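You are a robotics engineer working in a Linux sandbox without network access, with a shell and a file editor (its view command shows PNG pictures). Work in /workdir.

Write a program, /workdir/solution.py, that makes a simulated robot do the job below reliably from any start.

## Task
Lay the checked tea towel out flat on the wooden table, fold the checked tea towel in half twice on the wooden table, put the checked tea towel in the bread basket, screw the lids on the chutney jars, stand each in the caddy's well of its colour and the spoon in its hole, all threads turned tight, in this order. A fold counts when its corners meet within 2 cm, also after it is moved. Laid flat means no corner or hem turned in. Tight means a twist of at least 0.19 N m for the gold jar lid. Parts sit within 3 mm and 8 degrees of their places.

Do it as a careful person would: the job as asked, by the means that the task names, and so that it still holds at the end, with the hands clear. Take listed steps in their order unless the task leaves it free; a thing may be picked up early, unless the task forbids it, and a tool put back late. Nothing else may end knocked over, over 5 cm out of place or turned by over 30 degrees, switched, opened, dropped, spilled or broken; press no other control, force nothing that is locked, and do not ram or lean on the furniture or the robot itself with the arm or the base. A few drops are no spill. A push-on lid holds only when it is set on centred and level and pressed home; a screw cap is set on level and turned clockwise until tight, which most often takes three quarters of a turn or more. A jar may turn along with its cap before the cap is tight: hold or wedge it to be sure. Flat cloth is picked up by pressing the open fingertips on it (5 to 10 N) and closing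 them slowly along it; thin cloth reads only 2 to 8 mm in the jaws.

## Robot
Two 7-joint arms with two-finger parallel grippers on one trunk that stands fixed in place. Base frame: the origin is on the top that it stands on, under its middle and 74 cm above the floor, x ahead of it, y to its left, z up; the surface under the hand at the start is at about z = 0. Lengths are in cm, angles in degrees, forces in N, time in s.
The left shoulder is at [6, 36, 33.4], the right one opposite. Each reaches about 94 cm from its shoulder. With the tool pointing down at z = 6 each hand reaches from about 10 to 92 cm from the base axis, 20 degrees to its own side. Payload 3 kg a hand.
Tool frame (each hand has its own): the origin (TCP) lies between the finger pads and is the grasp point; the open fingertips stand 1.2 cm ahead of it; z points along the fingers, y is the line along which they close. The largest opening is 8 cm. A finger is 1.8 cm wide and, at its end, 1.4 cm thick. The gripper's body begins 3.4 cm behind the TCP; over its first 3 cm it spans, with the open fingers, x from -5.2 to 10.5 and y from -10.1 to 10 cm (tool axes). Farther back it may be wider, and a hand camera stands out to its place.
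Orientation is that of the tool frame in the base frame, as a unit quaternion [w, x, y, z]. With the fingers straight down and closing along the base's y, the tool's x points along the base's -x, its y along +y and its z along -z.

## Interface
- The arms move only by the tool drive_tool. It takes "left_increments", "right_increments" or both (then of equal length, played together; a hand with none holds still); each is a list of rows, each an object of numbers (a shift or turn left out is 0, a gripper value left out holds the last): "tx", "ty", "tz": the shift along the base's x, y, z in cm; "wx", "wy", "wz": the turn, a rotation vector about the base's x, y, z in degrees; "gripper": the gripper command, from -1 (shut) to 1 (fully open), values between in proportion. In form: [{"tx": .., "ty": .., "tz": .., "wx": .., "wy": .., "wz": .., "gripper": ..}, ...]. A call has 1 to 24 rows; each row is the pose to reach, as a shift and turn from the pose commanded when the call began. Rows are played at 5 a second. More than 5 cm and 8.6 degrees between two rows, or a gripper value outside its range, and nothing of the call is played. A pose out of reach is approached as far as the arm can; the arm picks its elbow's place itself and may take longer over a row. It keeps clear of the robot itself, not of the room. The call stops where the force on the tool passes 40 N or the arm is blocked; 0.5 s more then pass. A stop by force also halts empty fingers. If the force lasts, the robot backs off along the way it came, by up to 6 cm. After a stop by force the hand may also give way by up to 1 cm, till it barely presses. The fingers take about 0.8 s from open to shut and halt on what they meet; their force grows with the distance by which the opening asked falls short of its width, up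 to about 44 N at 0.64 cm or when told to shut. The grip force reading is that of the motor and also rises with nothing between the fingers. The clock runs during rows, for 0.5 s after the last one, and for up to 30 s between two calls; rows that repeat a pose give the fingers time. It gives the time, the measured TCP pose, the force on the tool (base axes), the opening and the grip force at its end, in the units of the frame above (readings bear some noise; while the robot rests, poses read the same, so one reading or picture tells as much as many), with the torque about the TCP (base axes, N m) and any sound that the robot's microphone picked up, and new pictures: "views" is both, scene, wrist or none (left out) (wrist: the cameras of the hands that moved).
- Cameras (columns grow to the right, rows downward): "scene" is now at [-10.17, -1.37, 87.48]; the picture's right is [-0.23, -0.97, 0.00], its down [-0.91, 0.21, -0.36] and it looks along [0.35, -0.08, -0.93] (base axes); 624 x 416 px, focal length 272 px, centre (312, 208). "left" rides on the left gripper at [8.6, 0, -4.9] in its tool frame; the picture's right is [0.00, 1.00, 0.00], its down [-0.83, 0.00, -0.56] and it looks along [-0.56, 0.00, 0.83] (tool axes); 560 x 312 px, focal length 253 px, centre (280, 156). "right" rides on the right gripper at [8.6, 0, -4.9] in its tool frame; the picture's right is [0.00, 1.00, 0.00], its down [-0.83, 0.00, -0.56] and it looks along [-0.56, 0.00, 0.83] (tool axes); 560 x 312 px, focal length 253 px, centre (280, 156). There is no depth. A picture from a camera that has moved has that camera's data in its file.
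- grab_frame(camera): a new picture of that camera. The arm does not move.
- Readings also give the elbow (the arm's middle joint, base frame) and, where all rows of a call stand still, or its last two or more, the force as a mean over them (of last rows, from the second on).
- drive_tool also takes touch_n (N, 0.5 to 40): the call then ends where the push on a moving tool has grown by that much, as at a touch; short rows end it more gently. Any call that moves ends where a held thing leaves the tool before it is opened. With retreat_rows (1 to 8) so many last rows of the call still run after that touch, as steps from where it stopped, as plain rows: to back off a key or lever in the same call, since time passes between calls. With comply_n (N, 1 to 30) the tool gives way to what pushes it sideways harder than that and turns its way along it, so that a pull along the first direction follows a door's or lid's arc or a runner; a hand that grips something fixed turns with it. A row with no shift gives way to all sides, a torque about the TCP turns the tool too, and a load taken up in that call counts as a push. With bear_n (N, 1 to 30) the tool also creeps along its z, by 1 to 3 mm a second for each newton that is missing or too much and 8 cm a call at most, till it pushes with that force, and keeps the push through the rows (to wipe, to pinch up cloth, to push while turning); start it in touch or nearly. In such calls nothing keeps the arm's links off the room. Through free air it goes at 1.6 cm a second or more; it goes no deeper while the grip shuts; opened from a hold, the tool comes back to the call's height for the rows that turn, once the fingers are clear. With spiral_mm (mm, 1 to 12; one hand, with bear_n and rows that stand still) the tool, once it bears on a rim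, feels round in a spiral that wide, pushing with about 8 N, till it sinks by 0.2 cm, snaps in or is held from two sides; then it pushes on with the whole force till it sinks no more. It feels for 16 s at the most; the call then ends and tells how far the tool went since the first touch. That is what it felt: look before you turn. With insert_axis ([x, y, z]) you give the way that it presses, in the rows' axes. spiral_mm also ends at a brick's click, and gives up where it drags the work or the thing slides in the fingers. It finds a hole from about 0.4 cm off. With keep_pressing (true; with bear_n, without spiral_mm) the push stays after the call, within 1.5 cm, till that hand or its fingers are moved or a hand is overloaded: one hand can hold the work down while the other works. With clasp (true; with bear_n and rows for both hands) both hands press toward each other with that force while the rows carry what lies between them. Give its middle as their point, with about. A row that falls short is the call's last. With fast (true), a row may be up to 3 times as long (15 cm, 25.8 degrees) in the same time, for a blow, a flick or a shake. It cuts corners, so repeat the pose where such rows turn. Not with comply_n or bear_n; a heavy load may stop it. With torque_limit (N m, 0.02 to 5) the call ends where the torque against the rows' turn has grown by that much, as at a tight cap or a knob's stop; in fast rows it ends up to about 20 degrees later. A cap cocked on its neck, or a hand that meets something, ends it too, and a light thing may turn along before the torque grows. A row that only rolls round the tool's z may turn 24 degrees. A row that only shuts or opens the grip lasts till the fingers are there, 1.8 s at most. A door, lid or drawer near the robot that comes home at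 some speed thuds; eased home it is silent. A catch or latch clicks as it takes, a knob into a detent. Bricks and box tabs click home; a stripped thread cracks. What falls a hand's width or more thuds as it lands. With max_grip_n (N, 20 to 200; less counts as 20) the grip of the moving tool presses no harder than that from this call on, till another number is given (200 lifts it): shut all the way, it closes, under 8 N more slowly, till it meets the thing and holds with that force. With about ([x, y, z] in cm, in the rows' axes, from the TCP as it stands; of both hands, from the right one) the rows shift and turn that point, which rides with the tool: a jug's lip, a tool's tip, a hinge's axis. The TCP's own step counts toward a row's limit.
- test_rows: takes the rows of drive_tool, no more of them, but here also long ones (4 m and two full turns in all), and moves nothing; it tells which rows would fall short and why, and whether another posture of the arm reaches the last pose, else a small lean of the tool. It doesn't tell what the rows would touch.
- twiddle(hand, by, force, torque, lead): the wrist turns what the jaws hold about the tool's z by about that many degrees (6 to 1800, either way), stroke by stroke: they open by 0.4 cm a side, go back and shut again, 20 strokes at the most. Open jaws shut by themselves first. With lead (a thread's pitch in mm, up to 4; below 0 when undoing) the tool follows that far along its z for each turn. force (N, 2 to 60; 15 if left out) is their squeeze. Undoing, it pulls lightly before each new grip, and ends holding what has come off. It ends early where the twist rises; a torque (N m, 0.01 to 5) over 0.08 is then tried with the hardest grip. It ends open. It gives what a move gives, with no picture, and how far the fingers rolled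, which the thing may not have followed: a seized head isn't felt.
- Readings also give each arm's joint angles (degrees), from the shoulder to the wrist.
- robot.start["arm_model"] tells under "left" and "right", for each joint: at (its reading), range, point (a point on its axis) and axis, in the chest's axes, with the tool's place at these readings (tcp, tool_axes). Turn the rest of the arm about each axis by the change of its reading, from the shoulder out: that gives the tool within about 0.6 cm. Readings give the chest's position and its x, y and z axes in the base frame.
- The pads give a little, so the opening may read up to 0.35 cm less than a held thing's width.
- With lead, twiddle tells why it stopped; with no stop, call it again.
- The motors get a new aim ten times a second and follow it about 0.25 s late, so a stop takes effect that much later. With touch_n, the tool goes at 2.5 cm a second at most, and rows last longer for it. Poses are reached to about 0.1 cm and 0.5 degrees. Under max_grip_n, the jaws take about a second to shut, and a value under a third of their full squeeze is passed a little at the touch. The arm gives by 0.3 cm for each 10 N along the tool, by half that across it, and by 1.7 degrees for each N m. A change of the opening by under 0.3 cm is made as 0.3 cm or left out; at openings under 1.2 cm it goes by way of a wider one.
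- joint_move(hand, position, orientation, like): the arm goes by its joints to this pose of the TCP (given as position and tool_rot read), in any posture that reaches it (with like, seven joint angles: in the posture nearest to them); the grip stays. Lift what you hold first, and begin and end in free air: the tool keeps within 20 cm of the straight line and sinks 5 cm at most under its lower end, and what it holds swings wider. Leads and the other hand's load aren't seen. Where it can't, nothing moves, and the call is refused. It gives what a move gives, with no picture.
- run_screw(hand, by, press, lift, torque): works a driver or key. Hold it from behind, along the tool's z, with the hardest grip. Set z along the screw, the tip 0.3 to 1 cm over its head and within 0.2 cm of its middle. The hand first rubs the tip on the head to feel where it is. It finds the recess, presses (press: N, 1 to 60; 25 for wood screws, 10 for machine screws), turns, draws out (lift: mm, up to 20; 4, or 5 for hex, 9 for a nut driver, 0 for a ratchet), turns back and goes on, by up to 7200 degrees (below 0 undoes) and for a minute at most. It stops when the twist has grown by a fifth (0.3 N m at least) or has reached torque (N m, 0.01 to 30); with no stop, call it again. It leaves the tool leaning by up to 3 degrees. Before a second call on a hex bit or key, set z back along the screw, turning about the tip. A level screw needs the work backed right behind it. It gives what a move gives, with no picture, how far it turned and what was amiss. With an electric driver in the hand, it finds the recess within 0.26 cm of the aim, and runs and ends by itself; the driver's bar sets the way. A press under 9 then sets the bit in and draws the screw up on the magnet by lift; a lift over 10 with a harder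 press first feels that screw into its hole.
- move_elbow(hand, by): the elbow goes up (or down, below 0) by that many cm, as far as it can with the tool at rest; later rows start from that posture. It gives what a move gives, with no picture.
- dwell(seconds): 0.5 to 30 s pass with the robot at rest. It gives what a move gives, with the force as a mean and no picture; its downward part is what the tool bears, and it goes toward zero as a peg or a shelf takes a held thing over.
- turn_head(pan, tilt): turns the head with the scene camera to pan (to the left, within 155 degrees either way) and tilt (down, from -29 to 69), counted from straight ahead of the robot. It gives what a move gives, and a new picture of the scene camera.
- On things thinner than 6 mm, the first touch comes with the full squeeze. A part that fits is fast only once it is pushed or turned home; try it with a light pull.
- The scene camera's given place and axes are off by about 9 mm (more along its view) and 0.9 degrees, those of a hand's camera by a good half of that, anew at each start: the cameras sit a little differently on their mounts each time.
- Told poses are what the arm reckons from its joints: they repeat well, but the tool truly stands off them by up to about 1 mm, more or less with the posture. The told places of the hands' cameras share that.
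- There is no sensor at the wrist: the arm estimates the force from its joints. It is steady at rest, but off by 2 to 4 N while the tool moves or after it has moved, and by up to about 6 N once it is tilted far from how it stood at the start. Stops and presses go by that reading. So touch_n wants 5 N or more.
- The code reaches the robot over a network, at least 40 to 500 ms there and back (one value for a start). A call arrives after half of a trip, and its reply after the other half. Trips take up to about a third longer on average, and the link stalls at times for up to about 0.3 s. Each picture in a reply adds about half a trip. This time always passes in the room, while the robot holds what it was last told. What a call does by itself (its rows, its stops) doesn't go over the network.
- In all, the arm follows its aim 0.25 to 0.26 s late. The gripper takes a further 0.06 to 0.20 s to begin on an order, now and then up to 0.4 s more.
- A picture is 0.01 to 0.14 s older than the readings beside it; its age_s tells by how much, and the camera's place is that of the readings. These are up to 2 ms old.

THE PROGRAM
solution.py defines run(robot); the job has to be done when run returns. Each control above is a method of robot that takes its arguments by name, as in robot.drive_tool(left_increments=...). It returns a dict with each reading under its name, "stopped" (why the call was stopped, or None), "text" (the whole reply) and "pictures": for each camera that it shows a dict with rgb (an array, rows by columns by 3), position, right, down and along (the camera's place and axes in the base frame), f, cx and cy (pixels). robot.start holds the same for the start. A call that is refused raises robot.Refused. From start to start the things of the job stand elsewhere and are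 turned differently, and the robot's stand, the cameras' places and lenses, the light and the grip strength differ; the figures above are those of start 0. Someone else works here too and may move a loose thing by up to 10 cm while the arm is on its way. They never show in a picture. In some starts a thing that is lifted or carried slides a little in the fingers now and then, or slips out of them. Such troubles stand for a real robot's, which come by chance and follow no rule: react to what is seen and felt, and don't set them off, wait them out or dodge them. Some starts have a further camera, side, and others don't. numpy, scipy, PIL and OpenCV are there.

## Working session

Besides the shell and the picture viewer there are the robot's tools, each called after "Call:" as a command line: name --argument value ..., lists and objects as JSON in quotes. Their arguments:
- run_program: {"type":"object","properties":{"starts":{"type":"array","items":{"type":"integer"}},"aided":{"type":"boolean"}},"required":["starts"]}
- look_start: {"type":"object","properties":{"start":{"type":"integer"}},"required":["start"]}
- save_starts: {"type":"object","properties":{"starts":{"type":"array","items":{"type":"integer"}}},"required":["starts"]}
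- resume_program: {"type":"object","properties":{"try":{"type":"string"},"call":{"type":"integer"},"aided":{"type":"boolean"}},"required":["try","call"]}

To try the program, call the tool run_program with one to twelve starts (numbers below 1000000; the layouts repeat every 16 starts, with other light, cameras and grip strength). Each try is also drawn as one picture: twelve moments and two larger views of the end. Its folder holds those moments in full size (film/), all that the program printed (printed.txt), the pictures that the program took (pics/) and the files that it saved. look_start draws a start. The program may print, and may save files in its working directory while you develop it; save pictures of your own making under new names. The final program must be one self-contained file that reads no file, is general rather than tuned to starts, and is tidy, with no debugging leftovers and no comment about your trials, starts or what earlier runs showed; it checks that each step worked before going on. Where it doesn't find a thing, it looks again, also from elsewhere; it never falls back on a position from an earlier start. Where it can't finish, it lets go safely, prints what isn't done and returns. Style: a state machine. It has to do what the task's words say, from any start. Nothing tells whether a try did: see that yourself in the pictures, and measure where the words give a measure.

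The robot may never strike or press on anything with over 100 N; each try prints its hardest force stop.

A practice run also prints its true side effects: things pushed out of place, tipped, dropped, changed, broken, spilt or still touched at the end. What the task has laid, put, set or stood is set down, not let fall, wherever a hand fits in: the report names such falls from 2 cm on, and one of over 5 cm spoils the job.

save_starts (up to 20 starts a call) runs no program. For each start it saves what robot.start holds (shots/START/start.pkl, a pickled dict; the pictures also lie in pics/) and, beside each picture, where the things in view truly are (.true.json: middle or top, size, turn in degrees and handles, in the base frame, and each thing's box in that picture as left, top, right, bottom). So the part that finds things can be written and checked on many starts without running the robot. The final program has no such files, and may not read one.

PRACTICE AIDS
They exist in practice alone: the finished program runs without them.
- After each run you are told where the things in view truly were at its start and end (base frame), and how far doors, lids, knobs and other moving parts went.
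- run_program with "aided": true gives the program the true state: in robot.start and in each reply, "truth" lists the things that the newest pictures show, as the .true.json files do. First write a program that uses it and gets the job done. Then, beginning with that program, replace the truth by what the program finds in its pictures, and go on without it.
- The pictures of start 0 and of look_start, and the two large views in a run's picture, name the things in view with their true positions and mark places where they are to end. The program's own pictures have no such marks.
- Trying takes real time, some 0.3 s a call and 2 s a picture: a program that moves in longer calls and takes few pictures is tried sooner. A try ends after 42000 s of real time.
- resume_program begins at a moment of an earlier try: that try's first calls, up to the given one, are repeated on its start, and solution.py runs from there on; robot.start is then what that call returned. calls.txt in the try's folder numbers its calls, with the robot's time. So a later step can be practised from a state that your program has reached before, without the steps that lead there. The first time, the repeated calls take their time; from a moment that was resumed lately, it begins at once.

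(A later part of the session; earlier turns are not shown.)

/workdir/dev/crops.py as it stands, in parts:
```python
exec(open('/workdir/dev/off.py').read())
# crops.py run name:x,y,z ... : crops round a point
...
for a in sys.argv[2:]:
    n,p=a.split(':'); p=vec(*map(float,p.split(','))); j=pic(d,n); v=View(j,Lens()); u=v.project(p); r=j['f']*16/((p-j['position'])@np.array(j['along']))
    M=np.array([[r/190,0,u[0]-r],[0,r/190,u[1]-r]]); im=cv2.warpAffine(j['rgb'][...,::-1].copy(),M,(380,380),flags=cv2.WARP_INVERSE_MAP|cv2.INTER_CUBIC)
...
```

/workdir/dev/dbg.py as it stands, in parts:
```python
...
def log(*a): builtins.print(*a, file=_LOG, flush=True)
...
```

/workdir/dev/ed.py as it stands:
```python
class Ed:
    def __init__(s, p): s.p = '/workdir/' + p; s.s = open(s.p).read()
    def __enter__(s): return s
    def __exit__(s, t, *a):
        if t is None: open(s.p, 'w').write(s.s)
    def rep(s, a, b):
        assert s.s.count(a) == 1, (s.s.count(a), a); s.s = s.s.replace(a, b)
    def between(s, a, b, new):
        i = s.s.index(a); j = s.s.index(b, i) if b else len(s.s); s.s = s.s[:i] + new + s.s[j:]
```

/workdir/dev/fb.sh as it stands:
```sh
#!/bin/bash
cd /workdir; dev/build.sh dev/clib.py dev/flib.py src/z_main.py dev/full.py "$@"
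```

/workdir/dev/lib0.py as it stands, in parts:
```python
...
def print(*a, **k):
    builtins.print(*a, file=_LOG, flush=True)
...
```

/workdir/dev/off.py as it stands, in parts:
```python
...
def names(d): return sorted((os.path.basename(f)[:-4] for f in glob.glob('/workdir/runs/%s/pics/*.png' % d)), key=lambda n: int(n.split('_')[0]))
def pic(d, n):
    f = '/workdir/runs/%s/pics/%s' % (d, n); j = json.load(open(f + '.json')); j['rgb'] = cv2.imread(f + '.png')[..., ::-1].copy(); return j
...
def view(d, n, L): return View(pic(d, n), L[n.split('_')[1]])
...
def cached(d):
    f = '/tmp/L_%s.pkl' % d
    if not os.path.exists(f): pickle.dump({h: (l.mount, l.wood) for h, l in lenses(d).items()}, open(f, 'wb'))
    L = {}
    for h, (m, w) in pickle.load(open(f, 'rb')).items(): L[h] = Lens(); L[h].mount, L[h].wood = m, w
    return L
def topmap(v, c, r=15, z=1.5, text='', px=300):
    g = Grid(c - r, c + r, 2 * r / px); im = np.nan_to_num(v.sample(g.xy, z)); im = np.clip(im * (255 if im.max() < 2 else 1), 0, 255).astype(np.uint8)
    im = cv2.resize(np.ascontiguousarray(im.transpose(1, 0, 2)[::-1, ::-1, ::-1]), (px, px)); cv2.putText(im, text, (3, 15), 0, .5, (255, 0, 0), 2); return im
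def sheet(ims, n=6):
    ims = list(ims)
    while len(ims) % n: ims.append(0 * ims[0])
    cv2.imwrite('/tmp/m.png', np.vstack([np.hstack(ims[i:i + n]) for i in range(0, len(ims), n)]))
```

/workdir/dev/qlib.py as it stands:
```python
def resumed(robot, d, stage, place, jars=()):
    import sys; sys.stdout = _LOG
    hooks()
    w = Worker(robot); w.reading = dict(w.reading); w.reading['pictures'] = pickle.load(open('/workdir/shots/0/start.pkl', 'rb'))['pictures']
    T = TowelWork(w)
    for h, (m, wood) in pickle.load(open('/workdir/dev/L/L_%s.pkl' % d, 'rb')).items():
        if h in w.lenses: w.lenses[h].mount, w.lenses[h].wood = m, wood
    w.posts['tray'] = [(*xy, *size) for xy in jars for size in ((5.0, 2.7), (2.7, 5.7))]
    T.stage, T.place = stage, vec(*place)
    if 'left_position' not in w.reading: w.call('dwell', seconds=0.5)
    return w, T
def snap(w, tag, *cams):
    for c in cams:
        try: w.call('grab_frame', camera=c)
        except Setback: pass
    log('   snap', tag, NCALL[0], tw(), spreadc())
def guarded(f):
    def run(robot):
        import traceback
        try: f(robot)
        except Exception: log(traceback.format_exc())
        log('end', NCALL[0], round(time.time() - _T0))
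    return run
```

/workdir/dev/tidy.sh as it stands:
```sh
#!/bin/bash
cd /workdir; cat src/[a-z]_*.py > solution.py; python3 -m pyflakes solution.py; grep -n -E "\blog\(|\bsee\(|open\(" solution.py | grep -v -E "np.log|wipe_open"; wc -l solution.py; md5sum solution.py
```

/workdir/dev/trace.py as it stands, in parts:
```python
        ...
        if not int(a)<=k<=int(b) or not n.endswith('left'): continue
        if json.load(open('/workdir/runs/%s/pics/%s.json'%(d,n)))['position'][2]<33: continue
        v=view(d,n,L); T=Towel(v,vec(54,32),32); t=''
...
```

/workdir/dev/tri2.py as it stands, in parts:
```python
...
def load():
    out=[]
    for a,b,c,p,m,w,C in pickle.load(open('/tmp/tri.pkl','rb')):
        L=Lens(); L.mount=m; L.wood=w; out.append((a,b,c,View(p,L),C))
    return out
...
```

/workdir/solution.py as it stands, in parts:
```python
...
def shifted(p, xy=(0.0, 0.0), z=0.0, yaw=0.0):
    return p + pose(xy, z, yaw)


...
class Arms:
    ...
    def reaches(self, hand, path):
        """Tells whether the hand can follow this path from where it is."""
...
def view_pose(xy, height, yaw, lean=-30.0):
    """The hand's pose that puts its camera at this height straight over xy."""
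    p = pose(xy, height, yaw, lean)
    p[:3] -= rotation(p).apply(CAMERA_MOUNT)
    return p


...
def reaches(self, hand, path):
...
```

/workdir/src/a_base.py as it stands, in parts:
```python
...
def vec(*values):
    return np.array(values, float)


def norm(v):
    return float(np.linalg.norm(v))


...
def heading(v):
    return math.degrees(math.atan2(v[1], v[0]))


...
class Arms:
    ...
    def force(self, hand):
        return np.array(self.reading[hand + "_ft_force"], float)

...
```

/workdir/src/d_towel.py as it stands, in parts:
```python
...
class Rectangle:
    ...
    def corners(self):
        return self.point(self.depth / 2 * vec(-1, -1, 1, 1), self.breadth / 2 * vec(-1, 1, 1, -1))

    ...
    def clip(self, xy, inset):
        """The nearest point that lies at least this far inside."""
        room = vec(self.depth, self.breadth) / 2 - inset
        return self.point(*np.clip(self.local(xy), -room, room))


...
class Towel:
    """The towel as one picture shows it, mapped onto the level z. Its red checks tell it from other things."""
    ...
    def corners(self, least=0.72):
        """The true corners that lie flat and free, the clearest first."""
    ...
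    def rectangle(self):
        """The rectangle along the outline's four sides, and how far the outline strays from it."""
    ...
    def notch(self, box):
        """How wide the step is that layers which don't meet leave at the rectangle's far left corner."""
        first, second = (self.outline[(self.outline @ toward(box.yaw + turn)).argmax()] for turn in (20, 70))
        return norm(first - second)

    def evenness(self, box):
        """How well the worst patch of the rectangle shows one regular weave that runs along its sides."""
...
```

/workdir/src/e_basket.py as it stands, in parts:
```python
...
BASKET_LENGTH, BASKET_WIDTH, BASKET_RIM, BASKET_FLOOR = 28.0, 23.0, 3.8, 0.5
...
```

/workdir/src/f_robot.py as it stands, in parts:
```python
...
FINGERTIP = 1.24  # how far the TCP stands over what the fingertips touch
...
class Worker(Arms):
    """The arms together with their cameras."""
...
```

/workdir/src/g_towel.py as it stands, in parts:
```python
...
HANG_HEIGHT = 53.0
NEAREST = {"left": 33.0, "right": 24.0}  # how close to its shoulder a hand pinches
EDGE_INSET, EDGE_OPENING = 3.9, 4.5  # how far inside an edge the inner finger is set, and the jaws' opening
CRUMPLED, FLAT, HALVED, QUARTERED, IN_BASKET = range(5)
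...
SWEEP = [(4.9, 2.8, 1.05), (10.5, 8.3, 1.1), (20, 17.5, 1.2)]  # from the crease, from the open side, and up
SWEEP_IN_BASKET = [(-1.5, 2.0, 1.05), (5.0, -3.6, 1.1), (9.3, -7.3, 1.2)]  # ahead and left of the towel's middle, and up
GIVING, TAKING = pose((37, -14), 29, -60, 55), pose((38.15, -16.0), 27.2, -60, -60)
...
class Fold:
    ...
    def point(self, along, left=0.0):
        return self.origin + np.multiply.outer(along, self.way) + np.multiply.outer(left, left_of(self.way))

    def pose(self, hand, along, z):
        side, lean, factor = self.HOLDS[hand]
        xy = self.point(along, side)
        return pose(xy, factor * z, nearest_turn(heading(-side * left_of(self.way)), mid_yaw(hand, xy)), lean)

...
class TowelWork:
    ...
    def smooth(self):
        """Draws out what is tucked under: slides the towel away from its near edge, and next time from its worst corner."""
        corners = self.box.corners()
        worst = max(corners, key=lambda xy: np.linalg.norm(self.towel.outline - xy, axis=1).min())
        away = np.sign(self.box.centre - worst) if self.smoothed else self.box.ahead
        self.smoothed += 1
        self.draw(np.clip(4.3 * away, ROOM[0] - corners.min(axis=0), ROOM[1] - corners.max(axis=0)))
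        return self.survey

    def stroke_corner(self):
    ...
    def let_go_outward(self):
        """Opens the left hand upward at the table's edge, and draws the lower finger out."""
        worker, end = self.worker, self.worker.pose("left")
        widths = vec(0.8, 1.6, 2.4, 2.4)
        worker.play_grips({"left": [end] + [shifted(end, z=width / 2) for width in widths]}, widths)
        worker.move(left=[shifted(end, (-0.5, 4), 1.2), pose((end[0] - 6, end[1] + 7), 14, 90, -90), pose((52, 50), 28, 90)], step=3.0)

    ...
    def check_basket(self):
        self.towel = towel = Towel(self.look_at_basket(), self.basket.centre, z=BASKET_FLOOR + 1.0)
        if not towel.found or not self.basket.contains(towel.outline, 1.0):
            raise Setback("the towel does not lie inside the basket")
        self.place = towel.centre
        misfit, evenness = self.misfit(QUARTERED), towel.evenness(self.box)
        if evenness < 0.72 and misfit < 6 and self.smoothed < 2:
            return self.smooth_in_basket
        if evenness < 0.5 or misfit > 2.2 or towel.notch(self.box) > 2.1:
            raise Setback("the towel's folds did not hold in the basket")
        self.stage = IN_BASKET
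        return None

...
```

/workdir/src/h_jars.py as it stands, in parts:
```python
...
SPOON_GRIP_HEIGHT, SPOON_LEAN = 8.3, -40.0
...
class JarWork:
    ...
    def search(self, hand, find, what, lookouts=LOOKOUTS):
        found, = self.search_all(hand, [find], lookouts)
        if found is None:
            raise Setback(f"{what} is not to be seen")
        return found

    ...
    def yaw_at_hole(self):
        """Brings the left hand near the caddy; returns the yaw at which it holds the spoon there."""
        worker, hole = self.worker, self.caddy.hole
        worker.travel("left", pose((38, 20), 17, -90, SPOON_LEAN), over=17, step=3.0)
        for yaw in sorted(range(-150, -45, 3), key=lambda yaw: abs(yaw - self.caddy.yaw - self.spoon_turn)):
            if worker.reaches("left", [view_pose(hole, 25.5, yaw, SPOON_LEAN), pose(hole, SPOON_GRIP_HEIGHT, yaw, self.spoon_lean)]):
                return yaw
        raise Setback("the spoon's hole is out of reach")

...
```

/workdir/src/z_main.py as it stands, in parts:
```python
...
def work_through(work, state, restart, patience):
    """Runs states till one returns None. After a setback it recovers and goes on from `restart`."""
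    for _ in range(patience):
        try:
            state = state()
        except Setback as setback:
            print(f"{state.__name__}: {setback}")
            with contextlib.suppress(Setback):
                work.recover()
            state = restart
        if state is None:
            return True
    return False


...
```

View /tmp/m.png

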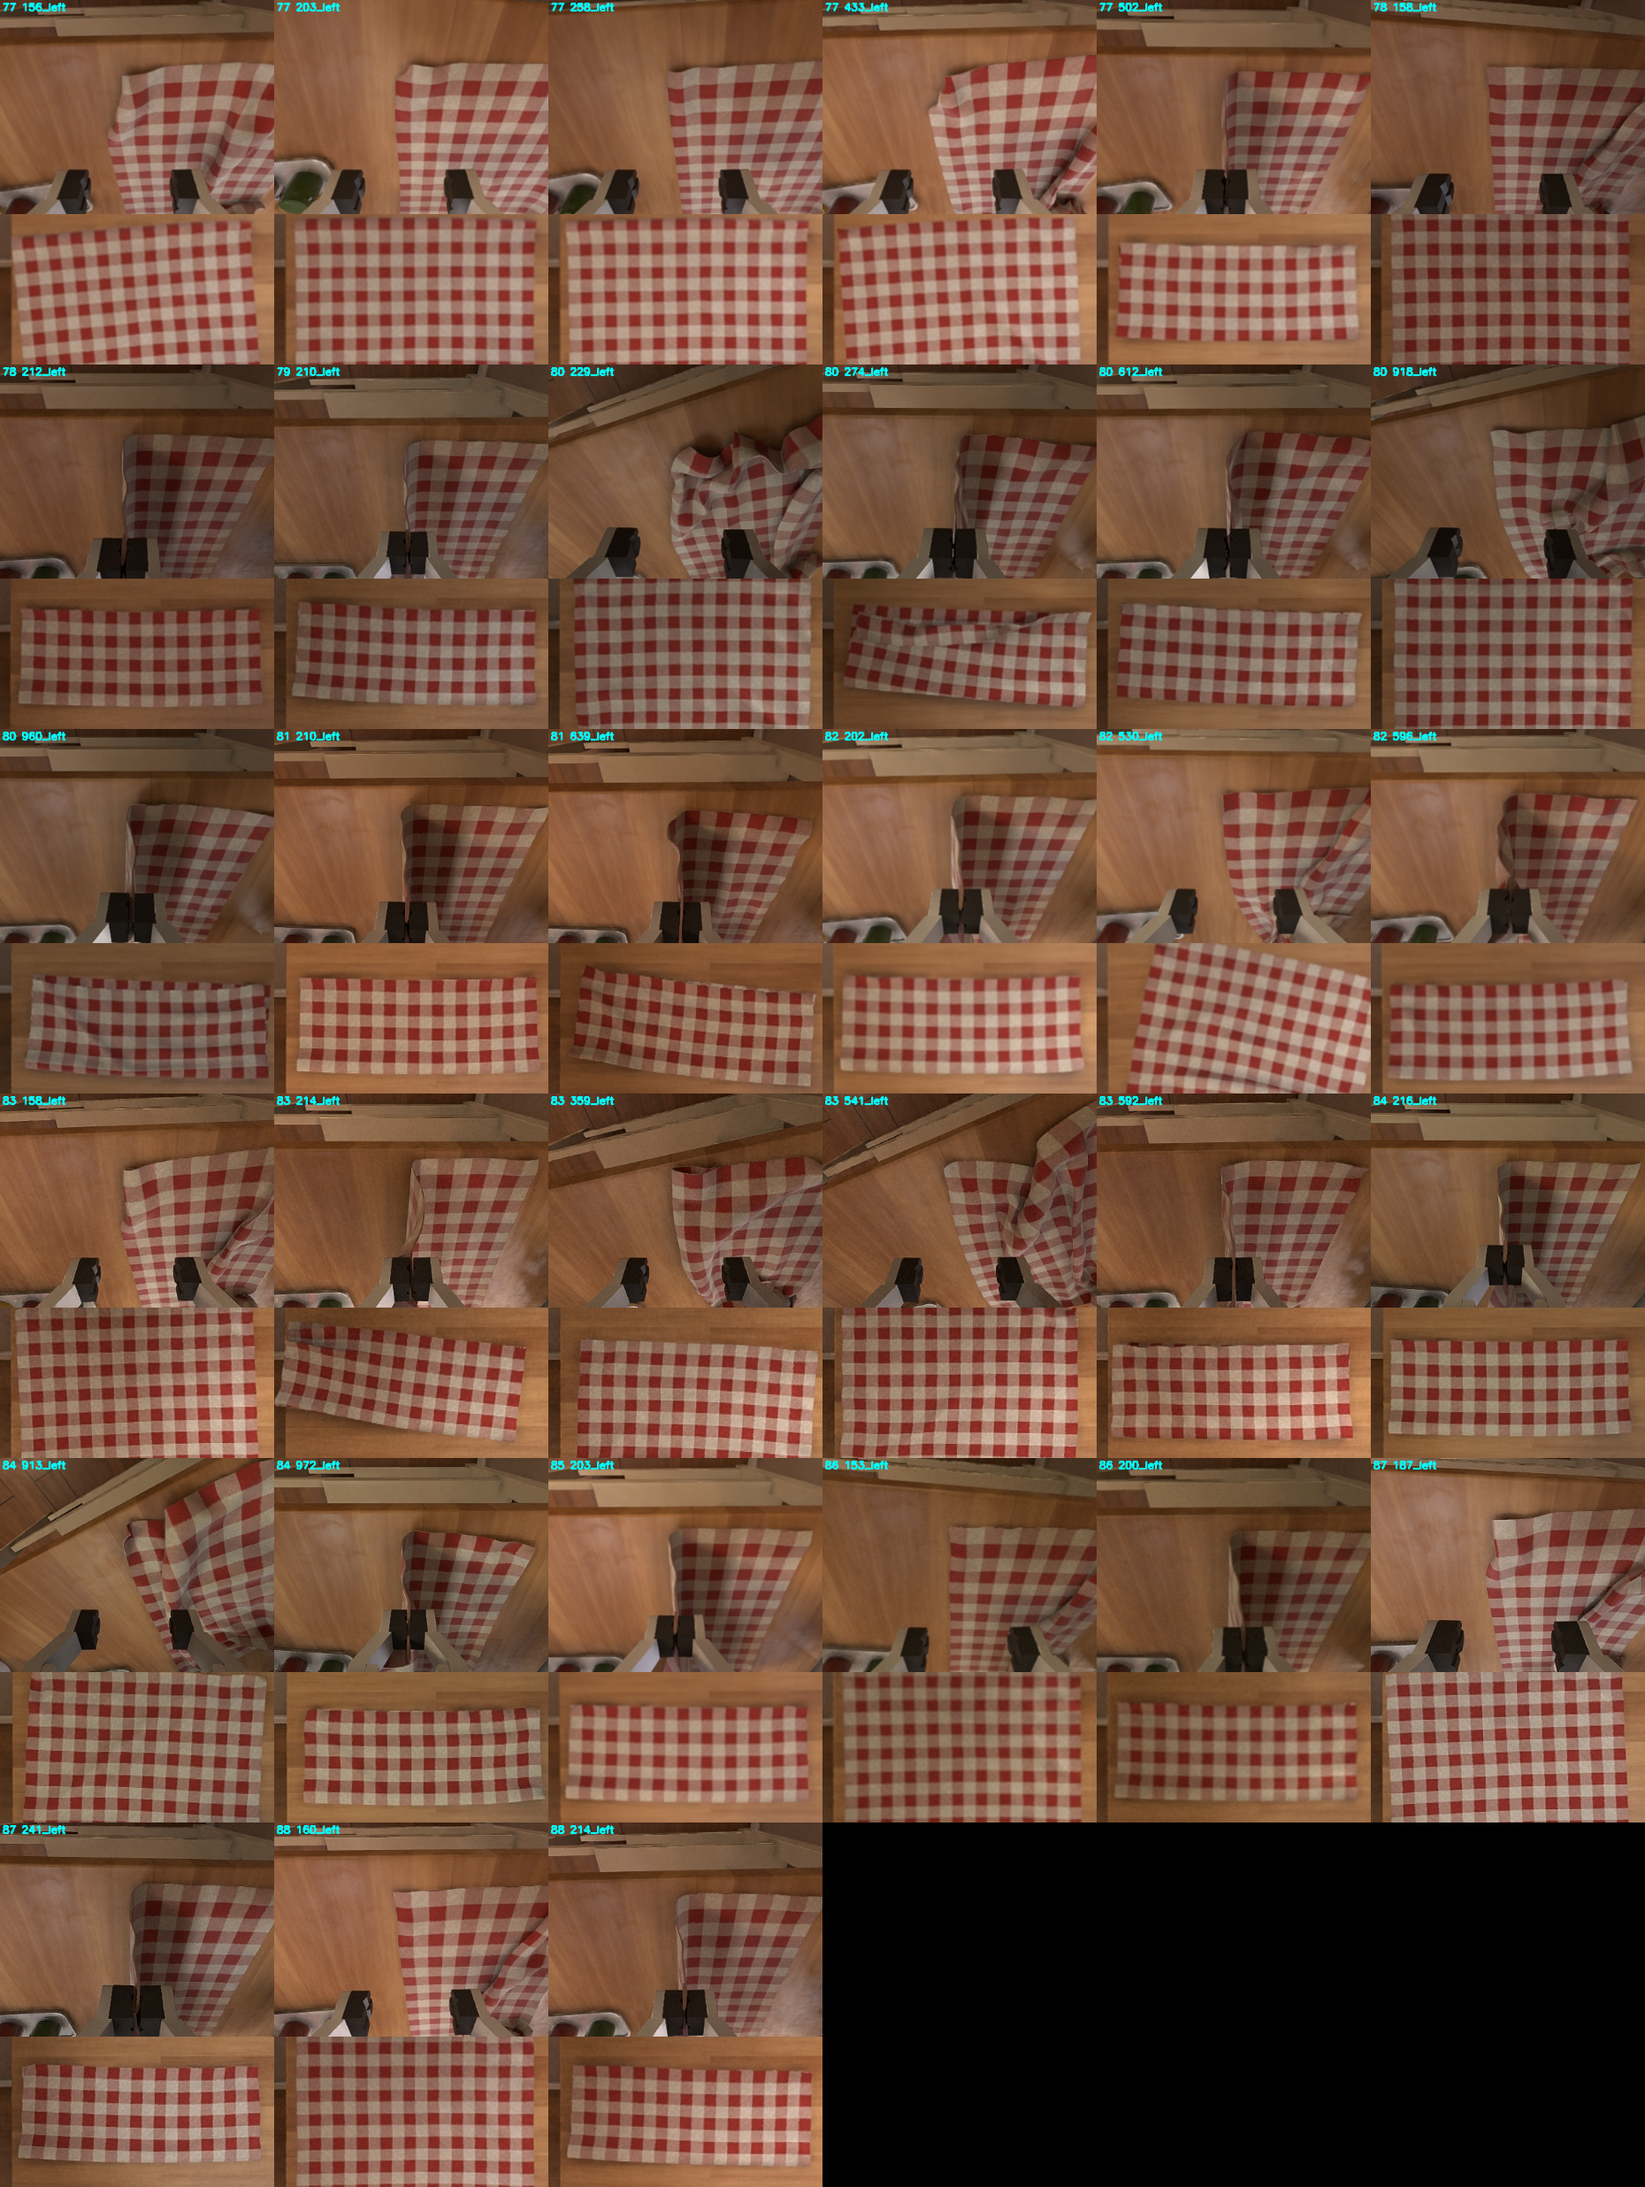

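```bash
cd /workdir && cat > /tmp/b5.py <<'EOF'
exec(open('dev/off.py').read())
import re, multiprocessing as mp
cv2.setNumThreads(1)
END={77:[[30.1,-51.4,1.9],[30.2,-51.2,0.9],[29.9,-50.9,0.8],[30.2,-51.1,0.6]],78:[[27.9,-48.4,0.8],[28.0,-48.4,0.6],[27.9,-48.4,1.6],[28.3,-48.6,0.8]],79:[[28.8,-48.4,0.8],[28.9,-48.3,0.7],[28.6,-48.5,1.7],[29.0,-48.7,0.9]],80:[[28.3,-46.8,1.5],[27.2,-47.0,0.9],[29.1,-48.1,1.5],[28.3,-47.5,1.4]],82:[[32.0,-49.8,1.6],[31.3,-49.7,2.1],[32.4,-49.7,1.0],[32.2,-49.5,1.0]],83:[[32.1,-50.6,0.6],[31.1,-50.0,1.3],[32.5,-50.7,1.6],[30.7,-49.8,1.4]],84:[[30.7,-48.9,1.7],[29.8,-48.7,2.2],[30.7,-48.9,0.9],[30.5,-48.4,0.9]],85:[[26.4,-49.5,0.8],[26.6,-49.5,0.6],[25.9,-49.0,1.7],[26.6,-49.6,0.8]]}
jobs=[('202_start%d'%s,c) for s,c in END.items()]
for r in (176,189,200,201):
    for f in sorted(glob.glob('runs/%d_*/log.txt'%r)):
        t=open(f).read(); m=re.findall(r'BASKET.*top \S+ (\S+) SPREAD',t)
        if m and t.rfind('BASKET')>t.rfind('survey'): jobs.append((f.split('/')[1],eval(m[-1])))
def one(job):
    d,c=job; c=np.array(c); L=cached(d); last=None
    for n in names(d):
        if n.endswith('right'):
            j=json.load(open('runs/%s/pics/%s.json'%(d,n)))
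            if j['position'][1]<-45 and abs(j['position'][2]-42)<1.5: last=n
    v=view(d,last,L); T=Towel(v,vec(21,-57),z=1.5); box,s=T.rectangle(); sp=np.linalg.norm(c[:,None]-c,axis=2).max(); xy=np.linalg.norm((c[:,None]-c)[...,:2],axis=2).max()
    return sp,xy,d,T.notch(box),T.evenness(box),s,topmap(v,box.corners()[2]-vec(2,2),6,1.5,'%s %.1f n%.1f'%(d.replace('start',''),sp,T.notch(box)),200)
R=sorted(mp.Pool(2).map(one,jobs),key=lambda r:r[0])
for r in R: print('%.2f xy%.2f %s n%.1f e%.2f s%.1f'%r[:6],end=' | ')
sheet([r[6] for r in R[-27:]],9)
EOF
python3 /tmp/b5.py
```

```text
0.95 xy0.32 201_start4 n0.2 e0.91 s1.2 | 1.00 xy0.45 202_start78 n0.4 e0.93 s0.2 | 1.00 xy0.63 189_start55 n0.6 e0.35 s0.3 | 1.03 xy0.51 176_start44 n0.2 e0.94 s0.3 | 1.06 xy0.45 202_start79 n0.6 e0.93 s0.2 | 1.12 xy1.10 201_start8 n0.2 e0.78 s1.3 | 1.14 xy0.72 189_start54 n0.2 e0.93 s0.3 | 1.17 xy0.73 189_start63 n1.0 e0.91 s0.3 | 1.18 xy0.91 176_start51 n0.2 e0.15 s2.9 | 1.24 xy0.85 189_start61 n1.0 e0.38 s0.4 | 1.27 xy0.63 189_start62 n0.2 e0.94 s0.3 | 1.28 xy0.81 189_start56 n1.0 e0.94 s0.3 | 1.30 xy0.82 189_start60 n0.7 e0.94 s0.2 | 1.33 xy1.06 176_start43 n0.8 e0.90 s0.4 | 1.34 xy0.54 202_start77 n0.7 e0.92 s0.3 | 1.39 xy0.50 176_start46 n0.2 e0.93 s0.2 | 1.40 xy0.92 202_start85 n0.6 e0.91 s0.4 | 1.42 xy0.81 176_start47 n0.4 e0.89 s0.4 | 1.48 xy1.02 176_start52 n0.2 e0.89 s0.4 | 1.50 xy0.89 189_start53 n0.2 e0.93 s0.5 | 1.56 xy1.10 202_start82 n0.4 e0.91 s0.3 | 1.56 xy1.00 189_start57 n0.2 e0.34 s1.8 | 1.59 xy0.92 202_start84 n0.7 e0.93 s0.4 | 1.61 xy0.50 200_start1 n0.2 e0.13 s0.3 | 1.63 xy1.48 189_start64 n1.1 e0.79 s1.4 | 1.68 xy0.76 201_start1 n0.9 e0.92 s0.4 | 2.02 xy2.01 202_start83 n2.1 e0.80 s0.5 | 2.03 xy1.64 189_start59 n0.7 e0.91 s0.4 | 2.28 xy2.20 202_start80 n0.2 e0.90 s0.5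 | 2.54 xy2.38 189_start58 n2.3 e0.67 s1.8 | 3.20 xy3.04 176_start49 n3.3 e0.75 s1.3 | 3.23 xy2.05 201_start0 n0.6 e0.91 s0.4 | 
```

View /tmp/m.png

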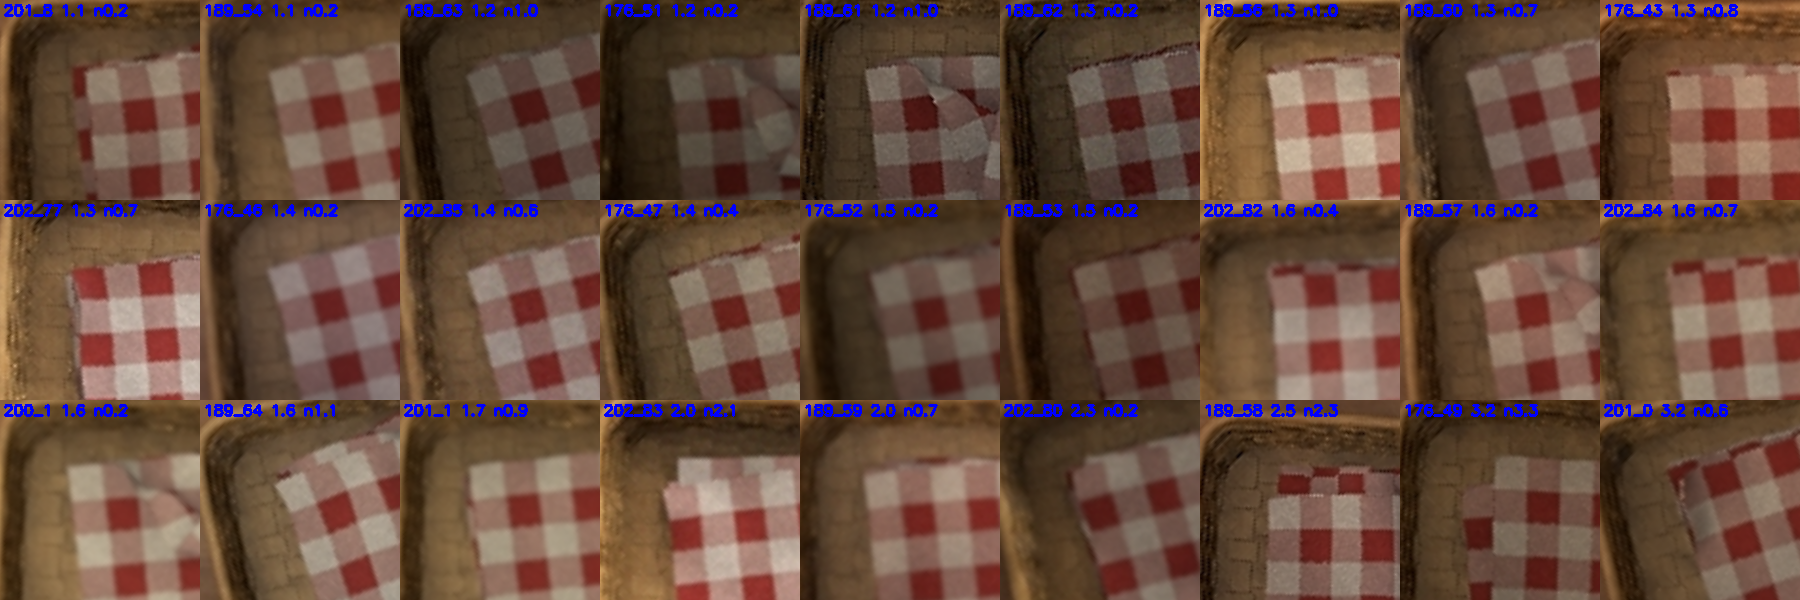

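```bash
cd /workdir && sed -i 's/towel.notch(self.box) > 2.1/towel.notch(self.box) > 1.75/; s/SWEEP_IN_BASKET = \[(-1.5, 2.0, 1.05)/SWEEP_IN_BASKET = [(-2.0, 2.5, 1.05)/' src/g_towel.py && cat > dev/q3.py <<'EOF'
@guarded
def run(robot):
    w, T = resumed(robot, '202_start81', CRUMPLED, (18, -59))
    _m = Worker.move
    def move(self, *a, **k):
        r = _m(self, *a, **k); log('   move', np.atleast_2d(k['right'])[[0, -1]].round(1).tolist(), self.force('right'))
        if k.get('step') == 1.0: self.view('right')
        return r
    Worker.move = move
    state = T.check_basket
    while state: state = state()
EOF
dev/fb.sh dev/qlib.py dev/q3.py
```

```text
(no output)
```

Call:
resume_program --try "202_start81" --call 284 --aided true

```text
start 81: the program ran to its end; ended at 539 s after 11 calls; force stops 0; side effects: none; picture: runs/206_start81/film.png
truly, at the start (base frame, cm): checked tea towel middle [22.6, -24.2, 1.8], its own corners [[19.6, -16.6, 0.1], [14.1, -22.2, 2.0], [29.0, -35.4, 0.3], [36.9, -20.6, 0.1]], 31% lying open; wooden table top [36.9, -26.2, 0.0], turned -90.0 degrees; wooden caddy middle [23.9, 1.7, 1.2], turned -74.0 degrees; cilantro chutney jar middle [30.9, 18.0, 3.0], turned -93.0 degrees; tomato chutney jar middle [23.2, 18.5, 3.0], turned -93.0 degrees; chutney spoon middle [19.1, 15.5, 6.3], turned -93.0 degrees; gold jar lid middle [15.4, 18.9, 1.1], turned -93.0 degrees; gold jar lid middle [7.6, 19.4, 1.1], turned -93.0 degrees; leaflet middle [63.5, -19.4, 13.3], turned -84.0 degrees; bread basket middle [16.4, -58.5, 2.0], turned -92.0 degrees
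truly, at the end (base frame, cm): checked tea towel middle [19.5, -60.3, 0.9], its own corners [[27.8, -51.8, 1.1], [27.9, -51.6, 0.8], [29.5, -53.5, 2.3], [29.1, -53.1, 0.7]], 27% lying open; wooden table top [36.9, -26.2, 0.0], turned -90.0 degrees; bread basket top [16.4, -58.5, 0.5], turned -92.0 degrees; wooden caddy middle [23.9, 1.7, 1.2], turned -74.0 degrees; cilantro chutney jar middle [30.9, 18.0, 3.0], turned -93.0 degrees; tomato chutney jar middle [23.2, 18.5, 3.0], turned -93.0 degrees; chutney spoon middle [19.1, 15.5, 6.3], turned -93.0 degrees; gold jar lid middle [15.4, 18.9, 1.1], turned -93.0 degrees; gold jar lid middle [7.6, 19.4, 1.1], turned -93.0 degrees; bread basket middle [16.4, -58.5, 2.0], turned -92.0 degrees
```

```bash
cd /workdir; awk '$1>=274 && $1<=287' runs/202_start81/calls.txt | awk '{printf "%s:%s ", $1,substr($4,1,4)}'; cat runs/206_start81/log.txt | cut -c1-200; ls runs/206_start81/pics/ | grep png | tr '\n' ' '
```

```text
274:driv 275:dwel 276:grab 277:driv 278:driv 279:driv 280:driv 281:test 282:driv 283:driv 284:grab 285:test 286:test 287:test check_basket  519.1 call 0
   move [[20.2, -54.8, 33.8, 44.9, -26.0, 0.2], [28.9, -51.1, 33.8, 45.0, -26.0, 0.0]] [-4.   1.1 -2.5]
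   basket (array([ 16.25, -58.5 ]), -2) ([16.4, -58.5], -2.0)
   BASKET [ 16.25 -58.5 ] -2 open 0.26 top 4.5 [[26.2,-51.0,0.9],[26.3,-50.9,0.8],[26.0,-51.4,1.8],[26.4,-51.7,0.9]] SPREAD 1.16
smooth_in_basket  521.9 call 3
   move [[28.8, -51.1, 33.8, 45.1, -26.0, -0.3], [15.1, -57.4, 8.0, -39.2, -12.0, 0.0]] [-1.7 -0.7 -2.2]
   move [[15.1, -57.4, 3.0, -39.2, -12.0, 0.0], [26.6, -66.0, 2.9, -39.2, 0.0, 0.0]] [-1.9  1.3 -0.4]
   move [[26.6, -66.1, 12.0, -39.5, -0.2, 0.2], [26.6, -66.1, 12.0, -39.5, -0.2, 0.2]] [-1.9  1.3 -1.6]
check_basket  534.4 call 8
   move [[26.6, -66.0, 22.0, -39.5, -0.1, 0.2], [20.2, -54.6, 33.8, 45.0, -26.0, 0.0]] [-3.2  0.8 -2.9]
   basket (array([ 16.25, -58.5 ]), -2) ([16.4, -58.5], -2.0)
SETBACK the towel's folds did not hold in the basket
Traceback (most recent call last):
  File "solution.py", line 2575, in run
    try: f(robot)
         ~^^^^^^^
  File "solution.py", line 2589, in run
    while state: state = state()
                         ~~~~~^^
  File "solution.py", line 2487, in g
    try: r = f(self, *a, **k)
             ~^^^^^^^^^^^^^^^
  File "solution.py", line 1695, in check_basket
    raise Setback("the towel's folds did not hold in the basket")
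<run_path>.Setback: the towel's folds did not hold in the basket

end 11 1163
328_right.png 331_right.png 335_right.png 339_right.png 
```

```bash
cd /workdir && cat > dev/bk.py <<'EOF'
exec(open('/workdir/dev/off.py').read())
d=sys.argv[1]; L=cached('202_'+d.split('_')[1]); ims=[]
for n in names(d)[int(sys.argv[2]):]:
    j=pic(d,n)
    if abs(j['position'][2]-42)<1.5:
        v=view(d,n,L); T=Towel(v,vec(21,-57),z=1.5); box,s=T.rectangle(); ims.append(topmap(v,vec(*j['position'][:2]),16,text='%s e%.2f n%.1f'%(n[:3],T.evenness(box),T.notch(box)),px=312))
    else: ims.append(j['rgb'][:,124:436,::-1][:312].copy())
sheet(ims,min(6,len(ims)))
EOF
python3 dev/bk.py 206_start81 1
```

```text
(no output)
```

View /tmp/m.png

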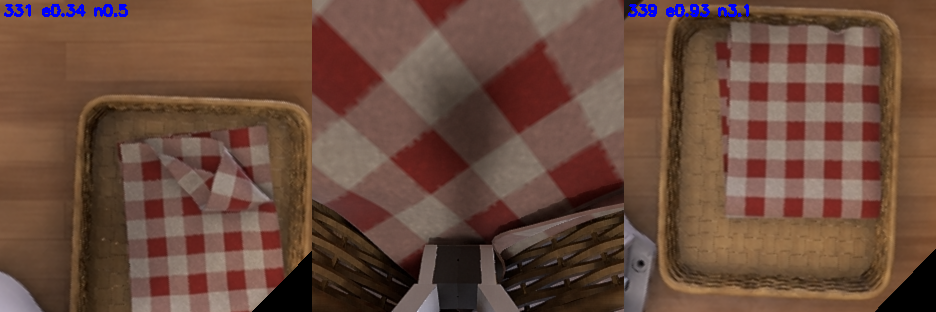

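```bash
cd /workdir && cat > /tmp/e4.py <<'EOF'
import sys; sys.path.insert(0,'/workdir/dev')
from ed import Ed
with Ed('src/g_towel.py') as e:
    e.rep('[(-2.0, 2.5, 1.05), (5.0, -3.6, 1.1), (9.3, -7.3, 1.2)]','[(-2.0, 2.5, 1.7), (3.0, -1.8, 1.9), (8.0, -6.2, 2.6)]')
    e.rep('''        self.smoothed += 1
        path = [pose(self.basket.clip(box.point(ahead, left), 3.4), BASKET_FLOOR + FINGERTIP + up, box.yaw - 45)
                for ahead, left, up in SWEEP_IN_BASKET]
''','''        level = BASKET_FLOOR + FINGERTIP - 0.3 * self.smoothed  # a low sweep drags the layers apart, so the first is high
        self.smoothed += 1
        path = [pose(self.basket.clip(box.point(ahead, left), 3.4), level + up, box.yaw - 45) for ahead, left, up in SWEEP_IN_BASKET]
''')
    e.rep('misfit < 6 and self.smoothed < 2:','misfit < 6 and self.smoothed < 3:')
EOF
python3 /tmp/e4.py; dev/fb.sh dev/qlib.py dev/q3.py
```

```text
(no output)
```

Call:
resume_program --try "202_start81" --call 284 --aided true

```text
start 81: the program ran to its end; ended at 538 s after 11 calls; force stops 0; side effects: none; picture: runs/207_start81/film.png
truly, at the start (base frame, cm): checked tea towel middle [22.6, -24.2, 1.8], its own corners [[19.6, -16.6, 0.1], [14.1, -22.2, 2.0], [29.0, -35.4, 0.3], [36.9, -20.6, 0.1]], 31% lying open; wooden table top [36.9, -26.2, 0.0], turned -90.0 degrees; wooden caddy middle [23.9, 1.7, 1.2], turned -74.0 degrees; cilantro chutney jar middle [30.9, 18.0, 3.0], turned -93.0 degrees; tomato chutney jar middle [23.2, 18.5, 3.0], turned -93.0 degrees; chutney spoon middle [19.1, 15.5, 6.3], turned -93.0 degrees; gold jar lid middle [15.4, 18.9, 1.1], turned -93.0 degrees; gold jar lid middle [7.6, 19.4, 1.1], turned -93.0 degrees; leaflet middle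 [63.5, -19.4, 13.3], turned -84.0 degrees; bread basket middle [16.4, -58.5, 2.0], turned -92.0 degrees
truly, at the end (base frame, cm): checked tea towel middle [17.5, -59.5, 0.9], its own corners [[26.2, -51.0, 0.9], [26.3, -50.9, 0.7], [26.0, -51.4, 1.7], [26.4, -51.7, 0.9]], 26% lying open; wooden table top [36.9, -26.2, 0.0], turned -90.0 degrees; bread basket top [16.4, -58.5, 0.5], turned -92.0 degrees; wooden caddy middle [23.9, 1.7, 1.2], turned -74.0 degrees; cilantro chutney jar middle [30.9, 18.0, 3.0], turned -93.0 degrees; tomato chutney jar middle [23.2, 18.5, 3.0], turned -93.0 degrees; chutney spoon middle [19.1, 15.5, 6.3], turned -93.0 degrees; gold jar lid middle [15.4, 18.9, 1.1], turned -93.0 degrees; gold jar lid middle [7.6, 19.4, 1.1], turned -93.0 degrees; bread basket middle [16.4, -58.5, 2.0], turned -92.0 degrees
```

```bash
cd /workdir; cat runs/207_start81/log.txt | grep -v move | cut -c1-200; python3 dev/bk.py 207_start81 1
```

```text
check_basket  519.1 call 0
   basket (array([ 16.5, -58.5]), -1) ([16.4, -58.5], -2.0)
   BASKET [ 16.5 -58.5] -1 open 0.26 top 4.5 [[26.2,-51.0,0.9],[26.3,-50.9,0.8],[26.0,-51.4,1.8],[26.4,-51.7,0.9]] SPREAD 1.16
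smooth_in_basket  521.8 call 3
check_basket  533.8 call 8
   basket (array([ 16.5, -58.5]), -2) ([16.4, -58.5], -2.0)
   BASKET [ 16.5 -58.5] -2 open 0.26 top 3.0 [[26.2,-51.0,0.9],[26.3,-50.9,0.7],[26.0,-51.4,1.7],[26.4,-51.7,0.9]] SPREAD 1.16
end 11 23
```

View /tmp/m.png

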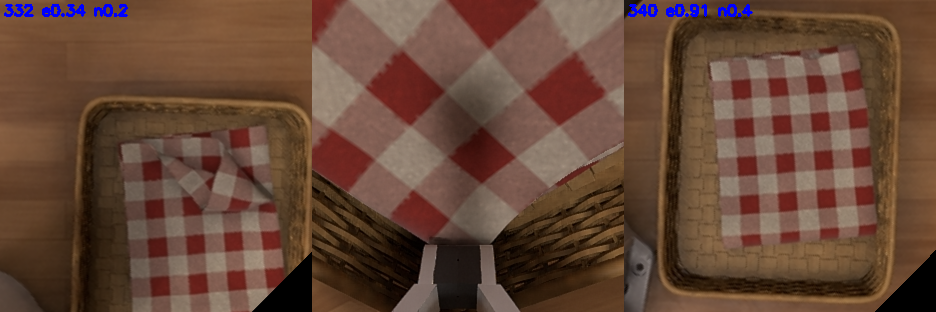

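```bash
cd /workdir; python3 - <<'EOF'
exec(open('dev/off.py').read())
for s,t0,g,r in ((79,-90,-55,-18),(81,-93,-50,-60),(83,-86,82,-17),(84,-97,-40,-18),(86,-92,-49,-27)):
    d='202_start%d'%s; out=[]
    for n in names(d)[-26:-10]:
        j=json.load(open('runs/%s/pics/%s.json'%(d,n)))
        if n.endswith('right') and j['position'][2]<19: out.append((n[:4],round(heading(j['right'])-90)))
    print(s,g,r,out)
EOF
```

```text
79 -55 -18 [('370_', -215), ('435_', -247)]
81 -50 -60 [('789_', -215), ('849_', -247)]
83 82 -17 [('750_', 15), ('803_', -247)]
84 -40 -18 [('1118', -224), ('1176', -246)]
86 -49 -27 [('348_', -215), ('408_', -247)]
```

```bash
cd /workdir && sed -i 's/NEAREST = {"left": 33.0, "right": 24.0}/NEAREST = {"left": 33.0, "right": 27.0}/' src/g_towel.py && dev/tidy.sh 2>/dev/null; cat > dev/lint.py <<'EOF'
import ast, re, builtins, collections
src=open('/workdir/solution.py').read(); t=ast.parse(src)
loads=collections.Counter([n.id for n in ast.walk(t) if isinstance(n,ast.Name) and isinstance(n.ctx,ast.Load)]+[n.attr for n in ast.walk(t) if isinstance(n,ast.Attribute) and isinstance(n.ctx,ast.Load)])
defs=set()
for n in ast.walk(t):
    if isinstance(n,(ast.FunctionDef,ast.ClassDef)): defs.add(n.name)
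    if isinstance(n,ast.Name) and isinstance(n.ctx,ast.Store): defs.add(n.id)
    if isinstance(n,ast.Attribute) and isinstance(n.ctx,ast.Store): defs.add(n.attr)
    if isinstance(n,ast.alias): defs.add(n.asname or n.name)
    if isinstance(n,ast.arg): defs.add(n.arg)
    if isinstance(n,ast.ExceptHandler) and n.name: defs.add(n.name)
print('unused',[d for d in defs if not loads[d] and not d.startswith('_')])
top={n.name for n in t.body if isinstance(n,(ast.FunctionDef,ast.ClassDef))}|{x.id for n in t.body if isinstance(n,ast.Assign) for tg in n.targets for x in ast.walk(tg) if isinstance(x,ast.Name)}|{a.asname or a.name for a in ast.walk(t) if isinstance(a,ast.alias)}
fs=[f for n in t.body for f in ([n] if isinstance(n,ast.FunctionDef) else n.body if isinstance(n,ast.ClassDef) else []) if isinstance(f,ast.FunctionDef)]
for f in fs:
    st={n.id for n in ast.walk(f) if isinstance(n,ast.Name) and isinstance(n.ctx,ast.Store)}|{a.arg for a in ast.walk(f) if isinstance(a,ast.arg)}|{n.name for n in ast.walk(f) if isinstance(n,(ast.FunctionDef,ast.ExceptHandler)) and n is not f}
    ld={n.id for n in ast.walk(f) if isinstance(n,ast.Name) and isinstance(n.ctx,ast.Load)}
    u=[x for x in st-ld if x and x not in('_','self')]; un=[x for x in ld-st-top if not hasattr(builtins,x)]
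    if u or un: print(f.name,'unused',u,'undefined',un)
print('self attrs undefined',{n.attr for n in ast.walk(t) if isinstance(n,ast.Attribute) and isinstance(n.value,ast.Name) and n.value.id in('self','worker','towel','box','basket') and n.attr not in defs})
print('long',[(i+1,len(l)) for i,l in enumerate(src.split('\n')) if len(l)>132])
print([l.strip()[-90:] for l in src.split('\n') if re.search(r'(#|""").*\b(starts?|runs?|trials?|tries|earlier|debug|TODO|truth)\b',l)])
EOF
python3 dev/lint.py; sed -n 540,640p src/h_jars.py
```

```text
2361 solution.py
cd73fe155cbbc3d6dd40304e0a86f844  solution.py
unused ['run']
caddy_in unused ['places'] undefined []
self attrs undefined set()
long [(1627, 135), (1704, 133), (2232, 133)]
['"""A map of part of the table; rows run along y and columns along x."""', 'runs on from the towel\'s middle to a corner; it breaks where one layer ends on another."""', 'ell the worst patch of the rectangle shows one regular weave that runs along its sides."""', 'ches next to these corners, given for each hand. A hand that misses tries again, wider."""', 'nds=2.0)  # from rest, a brisk start leaves the hem behind, so that it is not turned under', 'THREAD_DEPTH = 0.23  # a lid sinks at least this far as it runs down its thread', '"""Undoes a lid that would not run down, lifts it off and sets it on anew."""']
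            worker.move(left=pose(xy, clear, yaw, self.spoon_lean), step=2.0)
            return worker.feel_down("left", seated - 0.5, step=0.3)

        worker.move(left=pose(aim, seated + 8, yaw, self.spoon_lean), step=2.5)
        for xy in places:
            felt.append(feel_at(xy))
            if min(felt) < max(seated + depth - 0.4, max(felt) - 1.2):
                break
        else:
            worker.lift("left", 17)
            raise Setback("the spoon did not find its hole")
        z = felt[-1] if felt[-1] == min(felt) else feel_at(places[np.argmin(felt)])
        worker.move(left=pose(aim, z + 0.1, yaw, self.spoon_lean), step=0.3)
        self.let_go_of_spoon()

    def check_result(self):
        self.find_caddy("left")
        bowl = find_bowl(self.worker.look_down("left", self.caddy.hole, 28, over=17), self.caddy.hole)
        self.spoon_stood = bowl is not None
        if not self.spoon_stood:
            raise Setback("the spoon does not stand in its hole")
        self.spoon_slant = bowl - self.caddy.hole
        return self.straighten_spoon if self.spoon_leans() else None

    def straighten_spoon(self):
        """Takes the spoon where it leans in its hole, and tips it upright."""
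        worker, hole, height = self.worker, self.caddy.hole, SPOON_GRIP_HEIGHT - TRAY_FLOOR
        yaw = self.yaw_at_hole()
        ahead = self.spoon_slant @ toward(yaw)
        self.reach_for_spoon(pose(hole + ahead * toward(yaw), WELL_FLOOR + height, yaw, SPOON_LEAN))
        worker.move(left=pose(hole, worker.pose("left")[2] + 0.05, yaw, SPOON_LEAN + math.degrees(ahead / height)), step=0.2)
        self.let_go_of_spoon()
        return self.check_result

    def recover(self):
        """Puts back what the right hand still holds, and gets it clear."""
        worker = self.worker
        if self.taken_at is not None and worker.holds("right", 4.5, 5.7):
            worker.travel("right", shifted(self.taken_at, z=2.5), over=self.taken_at[2] + 7, step=2.5)
            worker.feel_down("right", self.taken_at[2] - 1.0, step=0.4)
        if worker.pose("right")[2] < 12:
            self.let_go(12)
        self.taken_at = None

    def put_spoon_back(self):
        """Frees the left hand if it still holds the spoon."""
        worker = self.worker
        if not worker.holds("left", 0.4, 1.2) or self.spoon_grasp is None:
            return
        worker.park("right")
        worker.travel("left", shifted(self.spoon_grasp, z=4), over=17, step=3.0)
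        if self.spoon_grasp[2] > SPOON_GRIP_HEIGHT - 0.5:
            self.lower_spoon(self.holder, self.spoon_grasp[3], SPOON_GRIP_HEIGHT, HOLDER_TOP - TRAY_FLOOR)
        else:
            worker.feel_down("left", FINGERTIP, step=0.3)
            self.let_go_of_spoon()


def at_free_spot(p):
    return min(norm(p[:2] - spot) for spot in FREE_SPOTS) < 4


def backed_off(p, distance):
    """The pose that lies this far back along the fingers."""
    return np.r_[p[:3] - distance * rotation(p).apply([0, 0, 1]), p[3:]]
```

```bash
cd /workdir && sed -n '1627p;1704p;2232p' solution.py && cat > /tmp/e5.py <<'EOF'
import sys; sys.path.insert(0,'/workdir/dev')
from ed import Ed
with Ed('src/g_towel.py') as e:
    e.rep('''        worker.move(left=[shifted(end, (-0.5, 4), 1.2), pose((end[0] - 6, end[1] + 7), 14, 90, -90), pose((52, 50), 28, 90)], step=3.0)''',
          '''        worker.move(left=[shifted(end, (-0.5, 4), 1.2), pose(end[:2] + (-6, 7), 14, 90, -90), pose((52, 50), 28, 90)], step=3.0)''')
    e.rep('level + up, box.yaw - 45) for ahead','level + up, box.yaw - 45)\n                for ahead')
with Ed('src/h_jars.py') as e:
    e.rep('''            if worker.reaches("left", [view_pose(hole, 25.5, yaw, SPOON_LEAN), pose(hole, SPOON_GRIP_HEIGHT, yaw, self.spoon_lean)]):
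''','''            path = [view_pose(hole, 25.5, yaw, SPOON_LEAN), pose(hole, SPOON_GRIP_HEIGHT, yaw, self.spoon_lean)]
            if worker.reaches("left", path):
''')
with Ed('src/z_main.py') as e:
    e.rep('        except Setback as setback:\n','        except (Setback, ValueError) as setback:  # a fit to an odd picture may have no solution\n')
EOF
python3 /tmp/e5.py; dev/tidy.sh 2>/dev/null; python3 dev/lint.py | head -4; python3 -c "import solution"; rm -rf old/src_208; cp -r src old/src_208
```

```text
        worker.move(left=[shifted(end, (-0.5, 4), 1.2), pose((end[0] - 6, end[1] + 7), 14, 90, -90), pose((52, 50), 28, 90)], step=3.0)
        path = [pose(self.basket.clip(box.point(ahead, left), 3.4), level + up, box.yaw - 45) for ahead, left, up in SWEEP_IN_BASKET]
            if worker.reaches("left", [view_pose(hole, 25.5, yaw, SPOON_LEAN), pose(hole, SPOON_GRIP_HEIGHT, yaw, self.spoon_lean)]):
2363 solution.py
4b28529de764b8b3af28c1b7eb723382  solution.py
unused ['run']
caddy_in unused ['places'] undefined []
self attrs undefined set()
long []
```

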